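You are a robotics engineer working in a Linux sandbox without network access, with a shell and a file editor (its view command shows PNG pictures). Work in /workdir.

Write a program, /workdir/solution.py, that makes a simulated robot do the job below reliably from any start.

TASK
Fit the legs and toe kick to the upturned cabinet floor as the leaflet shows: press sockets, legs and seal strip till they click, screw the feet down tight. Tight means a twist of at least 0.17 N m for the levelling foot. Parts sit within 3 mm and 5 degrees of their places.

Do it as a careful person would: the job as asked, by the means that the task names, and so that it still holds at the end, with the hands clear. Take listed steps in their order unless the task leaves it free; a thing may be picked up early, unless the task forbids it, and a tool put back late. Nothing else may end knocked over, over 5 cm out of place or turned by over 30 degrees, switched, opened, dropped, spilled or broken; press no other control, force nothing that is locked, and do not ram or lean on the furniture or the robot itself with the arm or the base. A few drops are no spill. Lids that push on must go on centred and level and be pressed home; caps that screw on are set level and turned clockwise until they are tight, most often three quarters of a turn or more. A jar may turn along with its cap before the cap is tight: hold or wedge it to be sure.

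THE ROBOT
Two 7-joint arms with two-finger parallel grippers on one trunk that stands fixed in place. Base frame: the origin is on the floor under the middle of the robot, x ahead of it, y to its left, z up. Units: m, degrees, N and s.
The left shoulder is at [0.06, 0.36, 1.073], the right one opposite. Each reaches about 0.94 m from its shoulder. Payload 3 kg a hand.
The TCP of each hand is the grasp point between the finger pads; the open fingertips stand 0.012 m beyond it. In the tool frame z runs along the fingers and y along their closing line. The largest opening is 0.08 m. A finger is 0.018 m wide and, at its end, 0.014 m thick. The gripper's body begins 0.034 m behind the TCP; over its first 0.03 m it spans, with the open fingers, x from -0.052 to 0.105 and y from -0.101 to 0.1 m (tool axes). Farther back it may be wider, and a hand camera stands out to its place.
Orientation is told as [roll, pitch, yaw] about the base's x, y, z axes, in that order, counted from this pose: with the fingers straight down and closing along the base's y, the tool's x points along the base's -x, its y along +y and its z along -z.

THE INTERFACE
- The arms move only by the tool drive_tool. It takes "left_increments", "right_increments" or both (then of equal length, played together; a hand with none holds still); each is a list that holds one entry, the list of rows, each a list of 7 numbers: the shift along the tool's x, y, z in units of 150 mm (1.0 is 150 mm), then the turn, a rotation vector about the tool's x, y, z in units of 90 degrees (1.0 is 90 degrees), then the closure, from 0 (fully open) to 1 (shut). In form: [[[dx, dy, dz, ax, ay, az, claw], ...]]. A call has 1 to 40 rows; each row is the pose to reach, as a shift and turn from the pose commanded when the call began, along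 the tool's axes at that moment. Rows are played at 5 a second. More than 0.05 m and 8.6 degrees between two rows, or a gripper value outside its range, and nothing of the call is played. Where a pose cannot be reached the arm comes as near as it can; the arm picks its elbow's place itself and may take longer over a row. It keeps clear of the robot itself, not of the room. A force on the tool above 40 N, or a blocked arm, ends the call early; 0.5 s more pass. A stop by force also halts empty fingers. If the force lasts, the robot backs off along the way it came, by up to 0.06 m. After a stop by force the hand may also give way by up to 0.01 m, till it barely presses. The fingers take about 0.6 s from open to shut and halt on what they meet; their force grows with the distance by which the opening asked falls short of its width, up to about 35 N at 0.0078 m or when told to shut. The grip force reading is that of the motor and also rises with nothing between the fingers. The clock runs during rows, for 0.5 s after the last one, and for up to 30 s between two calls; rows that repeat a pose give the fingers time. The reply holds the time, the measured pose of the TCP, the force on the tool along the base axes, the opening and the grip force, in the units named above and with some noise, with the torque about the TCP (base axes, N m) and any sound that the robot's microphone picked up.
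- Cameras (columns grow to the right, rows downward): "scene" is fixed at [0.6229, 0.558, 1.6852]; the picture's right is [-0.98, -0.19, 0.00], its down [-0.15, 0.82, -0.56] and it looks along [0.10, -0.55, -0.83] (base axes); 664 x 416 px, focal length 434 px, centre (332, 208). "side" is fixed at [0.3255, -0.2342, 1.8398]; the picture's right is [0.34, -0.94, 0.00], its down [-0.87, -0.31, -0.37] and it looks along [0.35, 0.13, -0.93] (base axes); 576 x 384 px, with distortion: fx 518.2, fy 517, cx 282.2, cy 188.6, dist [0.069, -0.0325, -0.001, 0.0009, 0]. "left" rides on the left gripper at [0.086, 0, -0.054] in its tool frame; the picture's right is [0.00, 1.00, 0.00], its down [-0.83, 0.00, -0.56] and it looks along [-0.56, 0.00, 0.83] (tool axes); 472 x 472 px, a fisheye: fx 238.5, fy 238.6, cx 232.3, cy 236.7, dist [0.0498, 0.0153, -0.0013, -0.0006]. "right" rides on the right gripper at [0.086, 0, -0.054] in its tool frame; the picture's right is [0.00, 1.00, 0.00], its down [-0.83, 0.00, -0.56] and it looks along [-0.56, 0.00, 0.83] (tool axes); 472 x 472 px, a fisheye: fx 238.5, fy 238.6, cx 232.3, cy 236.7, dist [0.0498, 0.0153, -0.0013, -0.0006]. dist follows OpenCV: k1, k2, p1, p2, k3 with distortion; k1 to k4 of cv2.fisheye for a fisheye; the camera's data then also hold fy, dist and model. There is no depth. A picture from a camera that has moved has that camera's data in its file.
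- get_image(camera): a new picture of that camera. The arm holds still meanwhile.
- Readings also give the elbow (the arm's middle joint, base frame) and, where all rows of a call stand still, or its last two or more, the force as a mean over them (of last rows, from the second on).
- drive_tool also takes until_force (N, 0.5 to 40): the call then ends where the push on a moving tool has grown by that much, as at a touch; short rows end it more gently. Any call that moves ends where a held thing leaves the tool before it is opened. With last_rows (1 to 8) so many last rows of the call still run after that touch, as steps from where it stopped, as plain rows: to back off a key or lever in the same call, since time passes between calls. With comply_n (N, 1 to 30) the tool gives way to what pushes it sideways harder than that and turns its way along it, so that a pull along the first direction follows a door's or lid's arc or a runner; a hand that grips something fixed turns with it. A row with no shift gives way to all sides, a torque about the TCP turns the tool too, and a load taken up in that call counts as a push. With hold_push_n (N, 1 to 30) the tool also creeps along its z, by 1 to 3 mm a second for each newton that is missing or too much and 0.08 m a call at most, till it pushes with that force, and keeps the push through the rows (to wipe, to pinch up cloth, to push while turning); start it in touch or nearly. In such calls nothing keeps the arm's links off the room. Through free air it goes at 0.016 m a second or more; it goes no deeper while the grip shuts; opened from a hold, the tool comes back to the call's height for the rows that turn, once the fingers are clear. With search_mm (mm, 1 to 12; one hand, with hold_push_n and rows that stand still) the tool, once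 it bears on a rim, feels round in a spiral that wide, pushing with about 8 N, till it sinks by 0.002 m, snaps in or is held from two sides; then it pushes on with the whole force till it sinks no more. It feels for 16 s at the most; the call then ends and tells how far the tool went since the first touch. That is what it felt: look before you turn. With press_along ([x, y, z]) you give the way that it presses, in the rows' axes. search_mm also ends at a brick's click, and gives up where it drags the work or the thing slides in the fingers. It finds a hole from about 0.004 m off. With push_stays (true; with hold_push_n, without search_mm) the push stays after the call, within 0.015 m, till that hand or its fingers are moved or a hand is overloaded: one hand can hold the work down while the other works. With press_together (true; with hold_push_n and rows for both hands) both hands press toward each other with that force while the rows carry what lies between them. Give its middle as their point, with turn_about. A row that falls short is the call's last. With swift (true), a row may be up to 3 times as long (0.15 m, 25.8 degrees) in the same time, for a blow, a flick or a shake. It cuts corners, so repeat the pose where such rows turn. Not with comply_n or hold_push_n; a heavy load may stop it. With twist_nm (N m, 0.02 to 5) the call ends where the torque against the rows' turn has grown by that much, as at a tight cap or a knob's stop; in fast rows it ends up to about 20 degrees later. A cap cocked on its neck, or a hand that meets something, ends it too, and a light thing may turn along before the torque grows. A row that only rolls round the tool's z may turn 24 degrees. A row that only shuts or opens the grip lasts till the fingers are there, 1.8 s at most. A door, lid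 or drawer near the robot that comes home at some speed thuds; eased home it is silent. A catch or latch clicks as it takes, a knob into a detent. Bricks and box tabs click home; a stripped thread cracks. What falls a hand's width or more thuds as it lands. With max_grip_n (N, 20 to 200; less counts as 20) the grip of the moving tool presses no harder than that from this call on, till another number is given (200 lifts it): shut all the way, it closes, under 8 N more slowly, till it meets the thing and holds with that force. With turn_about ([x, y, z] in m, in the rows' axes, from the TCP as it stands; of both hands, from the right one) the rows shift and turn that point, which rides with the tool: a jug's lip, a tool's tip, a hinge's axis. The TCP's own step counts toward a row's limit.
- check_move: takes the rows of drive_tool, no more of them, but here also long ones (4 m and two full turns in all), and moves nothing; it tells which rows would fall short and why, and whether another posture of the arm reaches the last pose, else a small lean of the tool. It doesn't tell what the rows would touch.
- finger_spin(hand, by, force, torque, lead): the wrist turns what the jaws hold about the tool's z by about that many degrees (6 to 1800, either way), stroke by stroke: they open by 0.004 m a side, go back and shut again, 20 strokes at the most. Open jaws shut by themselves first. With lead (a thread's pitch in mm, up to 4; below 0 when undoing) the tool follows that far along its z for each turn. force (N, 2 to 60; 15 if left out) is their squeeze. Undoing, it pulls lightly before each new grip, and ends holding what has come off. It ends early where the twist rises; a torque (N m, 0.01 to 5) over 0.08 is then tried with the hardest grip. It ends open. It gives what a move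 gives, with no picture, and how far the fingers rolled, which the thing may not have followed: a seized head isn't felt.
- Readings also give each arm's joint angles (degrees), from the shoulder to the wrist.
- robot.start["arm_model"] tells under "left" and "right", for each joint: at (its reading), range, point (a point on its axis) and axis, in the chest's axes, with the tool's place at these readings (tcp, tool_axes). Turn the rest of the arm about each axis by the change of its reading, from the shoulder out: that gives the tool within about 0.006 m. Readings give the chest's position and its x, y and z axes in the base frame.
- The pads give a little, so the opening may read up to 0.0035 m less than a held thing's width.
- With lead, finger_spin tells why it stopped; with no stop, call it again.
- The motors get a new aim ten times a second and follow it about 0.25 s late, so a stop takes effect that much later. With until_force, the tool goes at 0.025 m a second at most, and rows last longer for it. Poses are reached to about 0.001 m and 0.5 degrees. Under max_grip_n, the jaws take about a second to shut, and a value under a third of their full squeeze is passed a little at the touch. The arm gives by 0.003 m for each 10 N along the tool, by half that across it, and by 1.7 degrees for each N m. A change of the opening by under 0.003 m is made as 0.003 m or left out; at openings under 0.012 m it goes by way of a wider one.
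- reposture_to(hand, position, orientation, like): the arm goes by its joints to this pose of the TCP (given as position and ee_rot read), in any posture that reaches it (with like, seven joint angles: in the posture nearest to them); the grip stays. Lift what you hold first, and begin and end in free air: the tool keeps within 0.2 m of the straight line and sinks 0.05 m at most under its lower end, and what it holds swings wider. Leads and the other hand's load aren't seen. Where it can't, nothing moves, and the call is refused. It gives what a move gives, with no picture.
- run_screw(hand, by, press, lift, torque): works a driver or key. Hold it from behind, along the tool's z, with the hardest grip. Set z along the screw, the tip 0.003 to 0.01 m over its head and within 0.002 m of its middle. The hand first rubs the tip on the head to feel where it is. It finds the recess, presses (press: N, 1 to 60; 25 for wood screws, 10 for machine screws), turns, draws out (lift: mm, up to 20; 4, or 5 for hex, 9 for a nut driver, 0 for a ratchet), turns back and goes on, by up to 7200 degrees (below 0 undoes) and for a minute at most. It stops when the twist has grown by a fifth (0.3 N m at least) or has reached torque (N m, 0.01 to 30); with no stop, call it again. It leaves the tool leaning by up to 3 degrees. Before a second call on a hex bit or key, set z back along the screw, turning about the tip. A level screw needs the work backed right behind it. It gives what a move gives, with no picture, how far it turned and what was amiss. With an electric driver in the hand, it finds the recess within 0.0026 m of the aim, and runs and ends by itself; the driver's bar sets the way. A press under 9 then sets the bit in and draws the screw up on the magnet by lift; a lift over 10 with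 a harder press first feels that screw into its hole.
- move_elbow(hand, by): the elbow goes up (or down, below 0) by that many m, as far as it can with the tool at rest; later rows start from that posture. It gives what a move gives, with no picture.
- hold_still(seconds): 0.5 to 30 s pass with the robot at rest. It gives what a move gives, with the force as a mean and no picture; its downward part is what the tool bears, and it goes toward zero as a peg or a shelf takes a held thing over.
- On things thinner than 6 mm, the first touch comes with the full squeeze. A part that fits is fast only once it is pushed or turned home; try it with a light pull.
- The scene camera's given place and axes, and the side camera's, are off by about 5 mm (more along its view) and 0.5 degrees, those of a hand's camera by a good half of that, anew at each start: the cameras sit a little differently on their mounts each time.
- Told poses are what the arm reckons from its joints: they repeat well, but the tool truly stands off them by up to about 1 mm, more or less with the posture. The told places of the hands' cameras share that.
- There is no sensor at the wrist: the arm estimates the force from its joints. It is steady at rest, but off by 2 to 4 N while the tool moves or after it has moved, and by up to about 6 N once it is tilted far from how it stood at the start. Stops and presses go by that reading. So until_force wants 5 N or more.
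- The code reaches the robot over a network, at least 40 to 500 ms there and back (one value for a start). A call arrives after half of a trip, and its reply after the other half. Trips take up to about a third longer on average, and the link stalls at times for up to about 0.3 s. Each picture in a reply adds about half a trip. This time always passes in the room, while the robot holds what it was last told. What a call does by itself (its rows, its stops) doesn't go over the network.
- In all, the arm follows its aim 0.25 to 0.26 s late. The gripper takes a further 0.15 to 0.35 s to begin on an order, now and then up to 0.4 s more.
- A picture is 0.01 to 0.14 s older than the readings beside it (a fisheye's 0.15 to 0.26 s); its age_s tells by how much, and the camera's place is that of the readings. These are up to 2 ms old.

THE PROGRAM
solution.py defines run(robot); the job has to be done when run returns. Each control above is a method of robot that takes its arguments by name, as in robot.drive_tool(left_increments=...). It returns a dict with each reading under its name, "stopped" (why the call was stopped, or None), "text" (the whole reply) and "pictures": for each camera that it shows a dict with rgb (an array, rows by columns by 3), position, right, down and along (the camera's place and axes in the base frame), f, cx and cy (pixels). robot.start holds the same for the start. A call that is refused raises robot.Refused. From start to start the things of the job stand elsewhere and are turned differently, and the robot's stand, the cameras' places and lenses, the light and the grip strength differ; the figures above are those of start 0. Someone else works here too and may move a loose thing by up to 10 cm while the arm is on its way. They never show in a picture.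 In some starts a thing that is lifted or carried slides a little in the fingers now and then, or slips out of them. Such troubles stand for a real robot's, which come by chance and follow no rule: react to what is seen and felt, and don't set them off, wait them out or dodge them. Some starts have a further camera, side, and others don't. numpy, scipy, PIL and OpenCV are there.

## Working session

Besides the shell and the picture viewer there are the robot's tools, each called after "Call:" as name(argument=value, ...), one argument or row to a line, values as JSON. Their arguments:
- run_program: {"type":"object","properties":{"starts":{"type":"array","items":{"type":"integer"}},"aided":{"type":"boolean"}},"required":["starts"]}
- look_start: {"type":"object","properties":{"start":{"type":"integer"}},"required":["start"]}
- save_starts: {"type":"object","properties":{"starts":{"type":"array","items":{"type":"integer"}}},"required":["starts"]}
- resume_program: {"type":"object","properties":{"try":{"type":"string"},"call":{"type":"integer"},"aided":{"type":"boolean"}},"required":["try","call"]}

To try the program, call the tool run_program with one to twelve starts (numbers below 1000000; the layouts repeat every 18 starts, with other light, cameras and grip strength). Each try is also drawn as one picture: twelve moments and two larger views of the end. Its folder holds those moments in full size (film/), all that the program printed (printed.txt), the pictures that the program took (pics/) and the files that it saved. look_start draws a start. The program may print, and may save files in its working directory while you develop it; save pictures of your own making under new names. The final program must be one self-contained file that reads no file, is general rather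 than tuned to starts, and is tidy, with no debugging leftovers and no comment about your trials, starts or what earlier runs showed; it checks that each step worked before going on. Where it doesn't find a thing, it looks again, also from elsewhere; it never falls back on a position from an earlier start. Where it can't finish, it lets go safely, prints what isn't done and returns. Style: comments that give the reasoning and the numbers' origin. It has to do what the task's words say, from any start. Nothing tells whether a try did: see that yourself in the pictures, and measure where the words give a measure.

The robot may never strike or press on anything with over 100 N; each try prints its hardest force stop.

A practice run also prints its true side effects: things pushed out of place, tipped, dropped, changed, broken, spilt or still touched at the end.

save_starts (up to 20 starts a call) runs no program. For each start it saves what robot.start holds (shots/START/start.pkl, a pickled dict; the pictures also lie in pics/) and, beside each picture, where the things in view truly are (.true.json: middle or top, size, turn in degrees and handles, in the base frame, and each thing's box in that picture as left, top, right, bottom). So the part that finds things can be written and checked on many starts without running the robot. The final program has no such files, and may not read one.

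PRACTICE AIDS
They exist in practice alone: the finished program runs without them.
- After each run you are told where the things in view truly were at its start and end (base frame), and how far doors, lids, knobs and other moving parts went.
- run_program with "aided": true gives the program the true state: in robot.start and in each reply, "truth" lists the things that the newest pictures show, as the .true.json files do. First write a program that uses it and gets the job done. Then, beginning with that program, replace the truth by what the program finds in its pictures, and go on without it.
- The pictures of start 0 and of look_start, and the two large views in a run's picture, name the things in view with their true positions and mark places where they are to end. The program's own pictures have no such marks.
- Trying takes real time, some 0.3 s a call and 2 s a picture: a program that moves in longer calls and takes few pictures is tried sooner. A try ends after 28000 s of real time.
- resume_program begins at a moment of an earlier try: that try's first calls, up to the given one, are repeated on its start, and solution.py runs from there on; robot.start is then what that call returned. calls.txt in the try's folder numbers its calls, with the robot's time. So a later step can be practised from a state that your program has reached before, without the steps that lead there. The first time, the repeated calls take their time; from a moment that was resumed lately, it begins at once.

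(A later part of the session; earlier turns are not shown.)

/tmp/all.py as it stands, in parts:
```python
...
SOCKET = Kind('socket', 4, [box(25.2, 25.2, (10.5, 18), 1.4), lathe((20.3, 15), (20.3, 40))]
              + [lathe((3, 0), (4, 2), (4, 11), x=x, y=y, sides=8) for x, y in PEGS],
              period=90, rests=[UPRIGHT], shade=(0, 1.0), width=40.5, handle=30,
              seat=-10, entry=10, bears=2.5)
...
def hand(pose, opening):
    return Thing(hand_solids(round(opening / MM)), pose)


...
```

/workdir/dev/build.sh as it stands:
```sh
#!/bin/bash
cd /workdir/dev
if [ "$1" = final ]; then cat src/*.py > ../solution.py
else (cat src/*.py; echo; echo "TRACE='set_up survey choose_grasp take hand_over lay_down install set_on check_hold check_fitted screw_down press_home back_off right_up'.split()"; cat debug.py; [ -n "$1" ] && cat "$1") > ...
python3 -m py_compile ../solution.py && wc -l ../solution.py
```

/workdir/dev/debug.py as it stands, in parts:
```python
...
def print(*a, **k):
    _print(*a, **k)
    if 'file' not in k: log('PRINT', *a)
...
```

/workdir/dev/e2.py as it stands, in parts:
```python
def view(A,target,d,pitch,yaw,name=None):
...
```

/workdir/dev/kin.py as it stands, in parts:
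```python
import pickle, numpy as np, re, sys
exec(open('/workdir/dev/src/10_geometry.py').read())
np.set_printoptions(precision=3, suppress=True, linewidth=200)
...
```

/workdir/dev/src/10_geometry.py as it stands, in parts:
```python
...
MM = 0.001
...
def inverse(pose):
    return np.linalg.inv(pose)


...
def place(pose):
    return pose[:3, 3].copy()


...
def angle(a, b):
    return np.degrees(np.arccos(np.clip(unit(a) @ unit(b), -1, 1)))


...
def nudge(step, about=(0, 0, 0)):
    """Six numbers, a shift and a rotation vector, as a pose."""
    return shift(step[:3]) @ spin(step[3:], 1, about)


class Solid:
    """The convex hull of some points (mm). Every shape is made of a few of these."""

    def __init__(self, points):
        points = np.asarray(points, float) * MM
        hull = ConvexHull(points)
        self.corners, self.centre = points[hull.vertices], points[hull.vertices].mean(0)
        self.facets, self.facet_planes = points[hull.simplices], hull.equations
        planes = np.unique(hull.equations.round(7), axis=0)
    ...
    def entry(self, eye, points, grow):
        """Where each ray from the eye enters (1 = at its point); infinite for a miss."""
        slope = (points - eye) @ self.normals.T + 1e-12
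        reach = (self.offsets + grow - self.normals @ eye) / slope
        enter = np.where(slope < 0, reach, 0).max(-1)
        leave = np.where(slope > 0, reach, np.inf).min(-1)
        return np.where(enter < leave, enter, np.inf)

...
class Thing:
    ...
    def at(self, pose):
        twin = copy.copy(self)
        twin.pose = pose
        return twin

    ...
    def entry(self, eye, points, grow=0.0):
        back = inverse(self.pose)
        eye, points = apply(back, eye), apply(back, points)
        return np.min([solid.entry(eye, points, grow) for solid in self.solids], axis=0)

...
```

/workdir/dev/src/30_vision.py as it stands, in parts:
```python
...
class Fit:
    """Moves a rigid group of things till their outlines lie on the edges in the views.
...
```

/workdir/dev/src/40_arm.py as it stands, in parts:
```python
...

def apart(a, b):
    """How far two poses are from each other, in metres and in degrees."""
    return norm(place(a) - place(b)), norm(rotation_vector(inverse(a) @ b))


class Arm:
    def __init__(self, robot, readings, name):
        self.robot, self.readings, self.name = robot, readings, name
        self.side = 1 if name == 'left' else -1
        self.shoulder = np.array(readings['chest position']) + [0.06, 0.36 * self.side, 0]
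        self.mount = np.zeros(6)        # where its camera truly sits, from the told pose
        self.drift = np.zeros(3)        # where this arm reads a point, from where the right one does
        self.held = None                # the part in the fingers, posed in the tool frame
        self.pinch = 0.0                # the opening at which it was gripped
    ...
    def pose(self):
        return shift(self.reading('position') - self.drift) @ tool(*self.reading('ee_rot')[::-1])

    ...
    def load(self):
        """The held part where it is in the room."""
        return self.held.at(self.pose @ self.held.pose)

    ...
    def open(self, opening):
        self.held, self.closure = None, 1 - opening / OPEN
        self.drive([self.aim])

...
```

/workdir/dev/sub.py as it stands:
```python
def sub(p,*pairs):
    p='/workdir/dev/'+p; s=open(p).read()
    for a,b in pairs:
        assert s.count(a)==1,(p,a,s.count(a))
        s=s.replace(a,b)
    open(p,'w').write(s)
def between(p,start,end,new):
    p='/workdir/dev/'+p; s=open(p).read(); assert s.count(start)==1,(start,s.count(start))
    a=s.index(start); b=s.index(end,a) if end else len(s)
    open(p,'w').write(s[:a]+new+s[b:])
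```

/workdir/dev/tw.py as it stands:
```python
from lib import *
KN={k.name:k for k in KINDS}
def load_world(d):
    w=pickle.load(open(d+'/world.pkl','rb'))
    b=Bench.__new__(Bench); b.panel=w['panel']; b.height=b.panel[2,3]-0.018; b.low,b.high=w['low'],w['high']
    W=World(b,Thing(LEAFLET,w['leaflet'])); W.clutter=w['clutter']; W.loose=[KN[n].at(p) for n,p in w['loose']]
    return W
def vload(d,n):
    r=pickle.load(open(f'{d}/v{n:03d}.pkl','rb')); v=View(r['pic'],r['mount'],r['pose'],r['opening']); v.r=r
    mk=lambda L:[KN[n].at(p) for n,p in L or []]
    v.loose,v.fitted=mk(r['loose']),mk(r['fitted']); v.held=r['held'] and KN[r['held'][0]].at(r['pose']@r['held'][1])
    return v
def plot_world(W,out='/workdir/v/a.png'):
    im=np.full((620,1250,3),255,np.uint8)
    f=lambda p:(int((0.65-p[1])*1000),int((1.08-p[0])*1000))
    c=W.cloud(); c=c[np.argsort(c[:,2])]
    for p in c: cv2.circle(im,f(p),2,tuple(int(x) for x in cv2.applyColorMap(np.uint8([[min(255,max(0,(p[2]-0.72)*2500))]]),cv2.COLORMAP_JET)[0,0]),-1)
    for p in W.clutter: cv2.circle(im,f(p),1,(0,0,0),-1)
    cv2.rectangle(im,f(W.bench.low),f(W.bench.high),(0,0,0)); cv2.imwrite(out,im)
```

```bash
cd /workdir/dev; cat >> src/30_vision.py <<'EOF'


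def fit_held(view, load, tool, others=()):
    """Measures a part in the fingers of the hand at `tool`, and tells the support for that.

    The jaws leave it three ways to slip: along them, across them, and swivelling between the pads.
    One picture hardly tells its distance, so it is taken to sit about as before unless such a slip
    fits clearly better.
    """
    roll = 2 if load.kind is SOCKET else 0.3        # a socket may also turn on its round collar
    # The other hand's camera is off by what the two arms disagree: a millimetre or two.
    loose = 1 if apart(view.hand.pose, tool)[0] < MM else 4

    def fitted(slip, doubt, windows):
        guess = load.at(tool @ nudge(slip) @ inverse(tool) @ load.pose)
        fit = Fit([view], [guess], np.multiply(doubt, [MM, MM, MM, 1, 1, 1]), tool, others, windows)
        return fit.seen * (fit.support - 0.3), fit.support, guess.at(fit.motion @ guess.pose)

    best = fitted(np.zeros(6), np.multiply([0.5, 0.5, 0.4, 0.3, 0.4, roll], loose),
                  (3, 2, 1.2, 0.8) if loose > 1 else (1.5, 1.2, 0.8))
    if best[1] < 0.85:
        swivel = 12 if load.radius < 0.1 else 3
        slips = [fitted(np.array([across * MM, 0, down * MM, 0, turn, 0]),
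                        [2.5, 0.5 * loose, 2.5, 0.3 * loose, swivel / 2, roll * loose], (3, 2, 1.2, 0.8))
                 for across, down, turn in itertools.product((0, 5, -5), (0, 5, 10, -5), (0, swivel, -swivel))]
        slipped = max(slips, key=lambda entry: entry[0])
        if slipped[0] > 1.25 * max(best[0], 0.05) and slipped[1] > 0.6:
            best = slipped
    return best[2], best[1]
EOF
python3 - <<'EOF'
from sub import *
s=open('src/40_arm.py').read()
a=s.index('def apart(a, b):'); b=s.index('class Arm:')
f=s[a:b]; open('src/40_arm.py','w').write(s[:a]+s[b:])
sub('src/10_geometry.py',('class Solid:',f+'class Solid:'))
EOF
cat > t18.py <<'EOF'
from tw import *
import time
d=glob.glob('../runs/'+sys.argv[1]+'*')[0]; rs=np.random.default_rng(1)
for n in map(int,sys.argv[2:]):
    v=vload(d,n); T=v.r['pose']; k=v.held.kind; t=time.time()
    ref,s=fit_held(v,v.held,T); line=f'{n} {k.name[:4]} {place(inverse(T)@ref.pose)*1000} {ref.pose[:3,2]@T[:3,:3]} {s:.2f} |'
    for i in range(8):
        m=[1,2,2,3,4,5,7,9][i]; sw=rs.uniform(-1,1)*m*(1.5 if k.radius<0.1 else .4) if hasattr(k,'radius') else rs.uniform(-1,1)*m*(1.5 if ref.radius<0.1 else .4)
        sl=np.array([rs.uniform(-.5,.5)*m*MM,0,-m*MM,0,sw,0])
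        g=ref.at(T@nudge(sl)@inverse(T)@ref.pose); r,s=fit_held(v,g,T)
        e=(place(r.pose)-place(ref.pose))@T[:3,:3]*1000
        line+=f' {m}:({e[0]:.1f},{e[2]:.1f},{angle(r.pose[:3,2],ref.pose[:3,2]):.1f};{s:.2f})'
    print(line,f'{(time.time()-t)/9:.1f}s')
EOF
python3 t18.py 025 20 21 25 28 29 45 46 52 53 59 60 66 67 70 71 86 87 91 95 101 105 106| sed 's/  */ /g'
```

```text
20 sock [ 2.66 -0.09 33.92] [-0.09 -0. -1. ] 0.88 | 1:(0.4,-0.5,0.0;0.82) 2:(-0.5,0.4,0.6;0.88) 2:(-1.1,1.1,0.8;0.92) 3:(-1.7,1.7,0.9;0.89) 4:(-1.6,1.5,1.1;0.88) 5:(-1.4,1.4,0.8;0.90) 7:(-1.5,1.3,1.2;0.90) 9:(-0.9,0.9,0.5;0.89) 0.3s
21 sock [ 2.54 -0.13 34.38] [-0.09 -0. -1. ] 0.90 | 1:(-0.4,-0.0,0.8;0.83) 2:(0.2,-0.0,0.5;0.91) 2:(0.2,-0.0,0.6;0.89) 3:(-0.1,0.2,0.2;0.92) 4:(0.0,0.1,0.3;0.90) 5:(-0.3,0.3,0.1;0.91) 7:(-0.5,0.3,0.3;0.91) 9:(-0.3,0.3,0.1;0.88) 0.3s
25 sock [ 0.04 0.03 33.18] [ 0. -0. -1.] 0.94 | 1:(0.4,-0.3,0.5;0.93) 2:(1.1,-0.9,1.0;0.86) 2:(0.2,-0.1,0.6;0.95) 3:(0.3,-0.2,0.5;0.94) 4:(0.4,-0.2,0.5;0.96) 5:(0.2,-0.1,0.4;0.97) 7:(0.3,-0.1,0.5;0.94) 9:(0.2,-0.1,0.5;0.96) 0.3s
28 sock [ 0.6 -0.51 34.38] [-0. -0. -1.] 0.88 | 1:(1.0,-0.1,1.7;0.88) 2:(0.9,-0.1,1.5;0.88) 2:(1.2,-0.3,1.9;0.88) 3:(0.9,-0.1,1.5;0.88) 4:(1.0,-0.1,1.6;0.88) 5:(0.9,-0.1,1.5;0.89) 7:(0.9,-0.1,1.5;0.88) 9:(0.9,-0.1,1.5;0.88) 0.3s
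29 sock [ 0.17 -0.09 34.87] [-0.01 -0. -1. ] 0.79 | 1:(-5.8,2.8,5.8;0.84) 2:(-5.3,2.7,5.2;0.85) 2:(-5.7,2.1,5.3;0.84) 3:(-5.1,2.4,4.9;0.84) 4:(-5.8,2.9,5.6;0.86) 5:(-5.7,2.9,5.5;0.85) 7:(-4.7,2.5,4.1;0.84) 9:(-0.8,0.5,0.5;0.85) 0.4s
45 leg [ 8.49 0.3 52.83] [-0.17 -0. -0.99] 0.86 | 1:(0.3,-0.6,0.5;0.81) 2:(0.3,0.7,3.3;0.93) 2:(-0.1,0.7,2.0;0.93) 3:(0.4,0.7,3.6;0.92) 4:(0.2,0.8,2.9;0.93) 5:(0.3,0.8,3.3;0.93) 7:(0.3,0.7,3.2;0.93) 9:(0.1,0.7,2.3;0.93) 0.2s
46 leg [ 9.11 0.04 52.87] [-0.18 -0. -0.98] 0.87 | 1:(-0.2,-0.1,1.0;0.87) 2:(0.1,0.3,0.6;0.90) 2:(0.2,0.4,2.0;0.93) 3:(0.4,0.5,3.1;0.94) 4:(0.1,0.3,0.7;0.90) 5:(0.0,0.3,0.8;0.91) 7:(0.4,0.4,2.4;0.94) 9:(0.1,0.4,1.7;0.93) 0.2s
52 leg [-1.02 0.36 52.15] [ 0.01 -0. -1. ] 0.84 | 1:(0.1,-0.8,0.6;0.90) 2:(0.0,-1.2,2.6;0.94) 2:(-0.0,-1.2,2.7;0.96) 3:(-0.0,-1.2,2.8;0.96) 4:(-0.0,-1.2,2.9;0.96) 5:(-0.0,-1.2,2.8;0.96) 7:(0.0,-1.2,2.8;0.95) 9:(-0.1,-1.2,2.8;0.96) 0.2s
53 leg [-0.24 0.04 50.89] [ 0.03 0. -1. ] 0.81 | 1:(0.2,-0.6,0.3;0.81) 2:(0.5,-1.5,0.6;0.75) 2:(-0.0,0.1,0.1;0.80) 3:(0.0,-0.1,0.2;0.81) 4:(-0.0,-0.0,0.2;0.81) 5:(-0.0,-0.1,0.6;0.81) 7:(0.0,0.1,0.2;0.81) 9:(0.0,0.2,0.7;0.81) 0.2s
59 leg [-0.34 0.17 52.22] [ 0. 0. -1.] 0.85 | 1:(0.3,-0.7,0.1;0.80) 2:(-0.1,-0.4,0.5;0.84) 2:(-0.1,-0.3,0.4;0.84) 3:(0.1,-0.5,0.3;0.85) 4:(0.0,-0.5,0.6;0.86) 5:(-3.2,2.5,11.2;0.72) 7:(-0.2,-0.4,0.6;0.83) 9:(-0.1,-0.3,0.1;0.82) 0.2s
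60 leg [ 0.17 -0.08 52.15] [-0. 0. -1.] 0.90 | 1:(0.4,-0.9,0.3;0.95) 2:(1.2,-1.9,0.8;0.89) 2:(0.9,-1.6,0.5;0.88) 3:(1.2,-2.4,0.7;0.88) 4:(0.3,-0.7,0.3;0.95) 5:(0.4,-0.7,0.3;0.95) 7:(0.4,-0.8,0.3;0.95) 9:(0.4,-0.9,0.7;0.95) 0.1s
66 leg [-0.9 0.1 55.79] [-0.06 0. -1. ] 0.93 | 1:(-0.4,-0.3,1.2;0.90) 2:(0.0,0.2,0.7;0.95) 2:(-0.1,-0.2,0.6;0.92) 3:(-0.0,-0.2,0.5;0.92) 4:(-0.1,0.1,0.3;0.94) 5:(-0.0,0.3,0.9;0.95) 7:(0.0,0.1,0.5;0.94) 9:(0.0,0.0,0.3;0.94) 0.2s
67 leg [-0.3 -0.02 55.06] [-0.03 0. -1. ] 0.77 | 1:(0.3,-0.5,0.3;0.76) 2:(0.3,-0.5,0.6;0.78) 2:(0.2,-0.1,0.3;0.79) 3:(0.3,-0.4,0.5;0.78) 4:(0.3,-0.4,0.5;0.78) 5:(0.1,-0.1,0.2;0.79) 7:(0.2,0.2,1.3;0.80) 9:(0.1,0.3,1.0;0.79) 0.3s
70 toe [ 0.28 0.81 66.4 ] [ 0. -0.01 -1. ] 0.78 | 1:(-0.3,-0.7,0.4;0.79) 2:(-0.9,-1.6,1.1;0.80) 2:(-0.7,-1.3,0.8;0.80) 3:(-1.0,-1.8,1.1;0.81) 4:(-2.0,-3.0,2.0;0.78) 5:(-1.5,-2.8,1.7;0.79) 7:(-1.1,-1.8,1.2;0.81) 9:(-1.0,-1.6,1.1;0.81) 2.9s
71 toe [-0.14 1.07 67.14] [ 0.01 -0.01 -1. ] 0.72 | 1:(-0.3,-0.7,0.5;0.75) 2:(-0.8,-1.5,0.8;0.76) 2:(-0.9,-1.6,0.9;0.75) 3:(-1.2,-2.3,1.3;0.69) 4:(-0.7,-1.3,0.9;0.74) 5:(0.6,0.9,0.5;0.70) 7:(-0.3,-0.7,0.6;0.75) 9:(0.2,0.2,0.1;0.68) 2.9s
86 foot [ 2.09 0.01 29.19] [-0.08 0. -1. ] 0.85 | 1:(-0.1,-0.1,0.8;0.92) 2:(-0.1,-0.0,0.7;0.92) 2:(-0.1,-0.0,0.7;0.92) 3:(-0.1,-0.0,0.6;0.92) 4:(0.1,-0.2,0.4;0.93) 5:(-0.2,0.0,0.8;0.91) 7:(0.0,-0.1,0.6;0.93) 9:(-0.1,-0.0,0.6;0.91) 0.2s
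87 foot [ 2.12 -0.05 29.22] [-0.08 0. -1. ] 0.88 | 1:(-0.3,0.1,1.0;0.91) 2:(0.0,-0.0,0.5;0.93) 2:(1.1,-0.8,0.2;0.87) 3:(0.1,-0.1,0.4;0.93) 4:(-0.0,0.0,0.6;0.92) 5:(-0.0,0.0,0.5;0.93) 7:(0.1,-0.1,0.4;0.93) 9:(0.0,-0.0,0.5;0.92) 0.2s
91 foot [ 0.51 -0.18 29.13] [ 0. 0. -1.] 0.94 | 1:(0.3,-0.4,0.3;0.96) 2:(-0.0,-0.1,0.7;0.98) 2:(1.8,-1.5,2.7;0.85) 3:(0.0,-0.1,0.6;0.99) 4:(0.2,-0.2,0.5;0.98) 5:(0.2,-0.2,0.5;0.97) 7:(0.1,-0.1,0.6;0.98) 9:(0.4,-0.3,0.3;0.98) 0.2s
95 foot [ 1.21 -0.22 29.6 ] [ 0.02 0. -1. ] 0.86 | 1:(0.6,-0.5,0.5;0.88) 2:(-0.6,0.2,0.8;0.86) 2:(-0.4,0.1,0.4;0.86) 3:(-0.4,0.1,0.5;0.85) 4:(-0.9,0.4,0.9;0.86) 5:(-1.1,0.5,1.4;0.85) 7:(-0.3,0.1,0.4;0.84) 9:(-0.2,0.0,0.2;0.86) 0.2s
101 foot [-0.11 -0.21 29.47] [ 0.03 0. -1. ] 0.96 | 1:(0.3,-0.4,0.0;0.94) 2:(0.5,-0.3,0.5;0.93) 2:(0.3,-0.2,0.4;0.93) 3:(-0.0,0.0,0.1;0.95) 4:(0.0,-0.0,0.1;0.95) 5:(0.4,-0.3,0.4;0.93) 7:(0.2,-0.1,0.2;0.94) 9:(-0.0,-0.0,0.1;0.95) 0.2s
105 seal [ 0.03 0.06 13.7 ] [-0. -0. -1.] 1.00 | 1:(-0.5,-0.8,0.5;1.00) 2:(-1.1,-1.1,0.5;1.00) 2:(-1.1,-1.4,0.8;1.00) 3:(-1.6,-1.8,1.0;0.98) 4:(-2.2,-3.2,2.1;0.91) 5:(-0.0,0.1,0.1;1.00) 7:(2.8,0.3,0.4;1.00) 9:(2.8,-0.6,0.4;1.00) 0.1s
106 seal [ 0.02 0.07 13.71] [-0. -0. -1.] 0.98 | 1:(-0.5,-0.6,0.4;1.00) 2:(0.6,-1.1,0.6;0.97) 2:(0.0,-1.4,1.0;0.99) 3:(-1.1,-2.2,1.4;0.98) 4:(-0.2,-2.6,1.5;0.96) 5:(-0.2,-3.4,1.9;0.87) 7:(6.5,-0.2,0.1;0.99) 9:(3.2,-0.3,0.2;0.99) 0.0s
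```

```bash
cd /workdir/dev; python3 - <<'EOF'
import pickle,glob
r=pickle.load(open('../runs/025_start4/v046.pkl','rb'))
for t in r['truth'][:30]: print(t)
EOF
cat ../runs/025_start4/printed.txt | head -40 | cut -c1-250; cat resume.sh
```

```text
{'name': 'toe kick board', 'centre': [0.694, -0.404, 0.76], 'size': [0.268, 0.066, 0.08], 'yaw': 178.0, 'tilt': 0, 'foot_top_z': [0.72, 0.8]}
{'name': 'leg socket', 'centre': [0.642, 0.009, 0.748], 'size': [0.052, 0.052, 0.04], 'yaw': 0.0, 'tilt': 0, 'foot_top_z': [0.728, 0.768]}
{'name': 'leg socket', 'centre': [0.772, -0.181, 0.748], 'size': [0.052, 0.052, 0.04], 'yaw': 0.0, 'tilt': 0, 'foot_top_z': [0.728, 0.768]}
{'name': 'leg socket', 'centre': [0.642, -0.181, 0.748], 'size': [0.052, 0.052, 0.04], 'yaw': -1.0, 'tilt': 0, 'foot_top_z': [0.728, 0.768]}
{'name': 'leg socket', 'centre': [0.772, 0.009, 0.748], 'size': [0.052, 0.052, 0.04], 'yaw': -180.0, 'tilt': 0, 'foot_top_z': [0.728, 0.768]}
{'name': 'cabinet leg', 'centre': [0.731, 0.132, 0.736], 'size': [0.032, 0.032, 0.074], 'yaw': -48.0, 'tilt': 90, 'foot_top_z': [0.72, 0.752]}
{'name': 'cabinet leg', 'centre': [0.873, 0.308, 0.736], 'size': [0.032, 0.032, 0.074], 'yaw': 26.0, 'tilt': 90, 'foot_top_z': [0.72, 0.752]}
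{'name': 'cabinet leg', 'centre': [0.755, 0.226, 0.736], 'size': [0.032, 0.032, 0.074], 'yaw': -128.0, 'tilt': 90, 'foot_top_z': [0.72, 0.752]}
{'name': 'cabinet leg', 'centre': [0.773, 0.009, 0.815], 'size': [0.032, 0.032, 0.074], 'yaw': 45.0, 'tilt': 2, 'foot_top_z': [0.778, 0.853]}
{'name': 'levelling foot', 'centre': [0.579, -0.321, 0.736], 'size': [0.051, 0.051, 0.032], 'yaw': 86.0, 'tilt': 0, 'foot_top_z': [0.72, 0.752]}
{'name': 'levelling foot', 'centre': [0.678, -0.322, 0.736], 'size': [0.051, 0.051, 0.032], 'yaw': -97.0, 'tilt': 0, 'foot_top_z': [0.72, 0.752]}
{'name': 'levelling foot', 'centre': [0.765, -0.311, 0.736], 'size': [0.051, 0.051, 0.032], 'yaw': -94.0, 'tilt': 0, 'foot_top_z': [0.72, 0.752]}
{'name': 'levelling foot', 'centre': [0.94, -0.311, 0.736], 'size': [0.051, 0.051, 0.032], 'yaw': -102.0, 'tilt': 0, 'foot_top_z': [0.72, 0.752]}
{'name': 'floor seal strip', 'centre': [0.665, -0.491, 0.73], 'size': [0.268, 0.021, 0.021], 'yaw': 8.0, 'tilt': 0, 'foot_top_z': [0.72, 0.741]}
{'name': 'cabinet leg leaflet', 'centre': [0.934, -0.025, 0.853], 'size': [0.42, 0.193, 0.265], 'yaw': -90.0, 'tilt': 0, 'foot_top_z': [0.72, 0.985]}
{'name': 'cabinet floor panel', 'centre': [0.687, -0.086, 0.729], 'size': [0.268, 0.25, 0.018], 'yaw': -90.0, 'tilt': 0, 'foot_top_z': [0.72, 0.738]}
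Trouble: the toe kick does not slide down the legs.
The toe kick does not sit right.
Trouble: the foot is not where it was.
The seal strip does not sit right.
#!/bin/bash
# resume.sh 025_start4 CALL [extra.py] : builds a solution that restores the job's state at that call
cd /workdir/dev
python3 - "$1" "$2" > /tmp/resume_extra.py <<'PY'
import sys,glob,base64,zlib
d=open(glob.glob(f'/workdir/runs/{sys.argv[1]}*/s{sys.argv[2]}.pkl')[0],'rb').read()
print("import base64,zlib\nJob.set_up=lambda job:_restore(job,pickle.loads(zlib.decompress(base64.b64decode(%r))))"%base64.b64encode(zlib.compress(d)).decode())
PY
[ -n "$3" ] && cat "$3" >> /tmp/resume_extra.py
./build.sh /tmp/resume_extra.py
```

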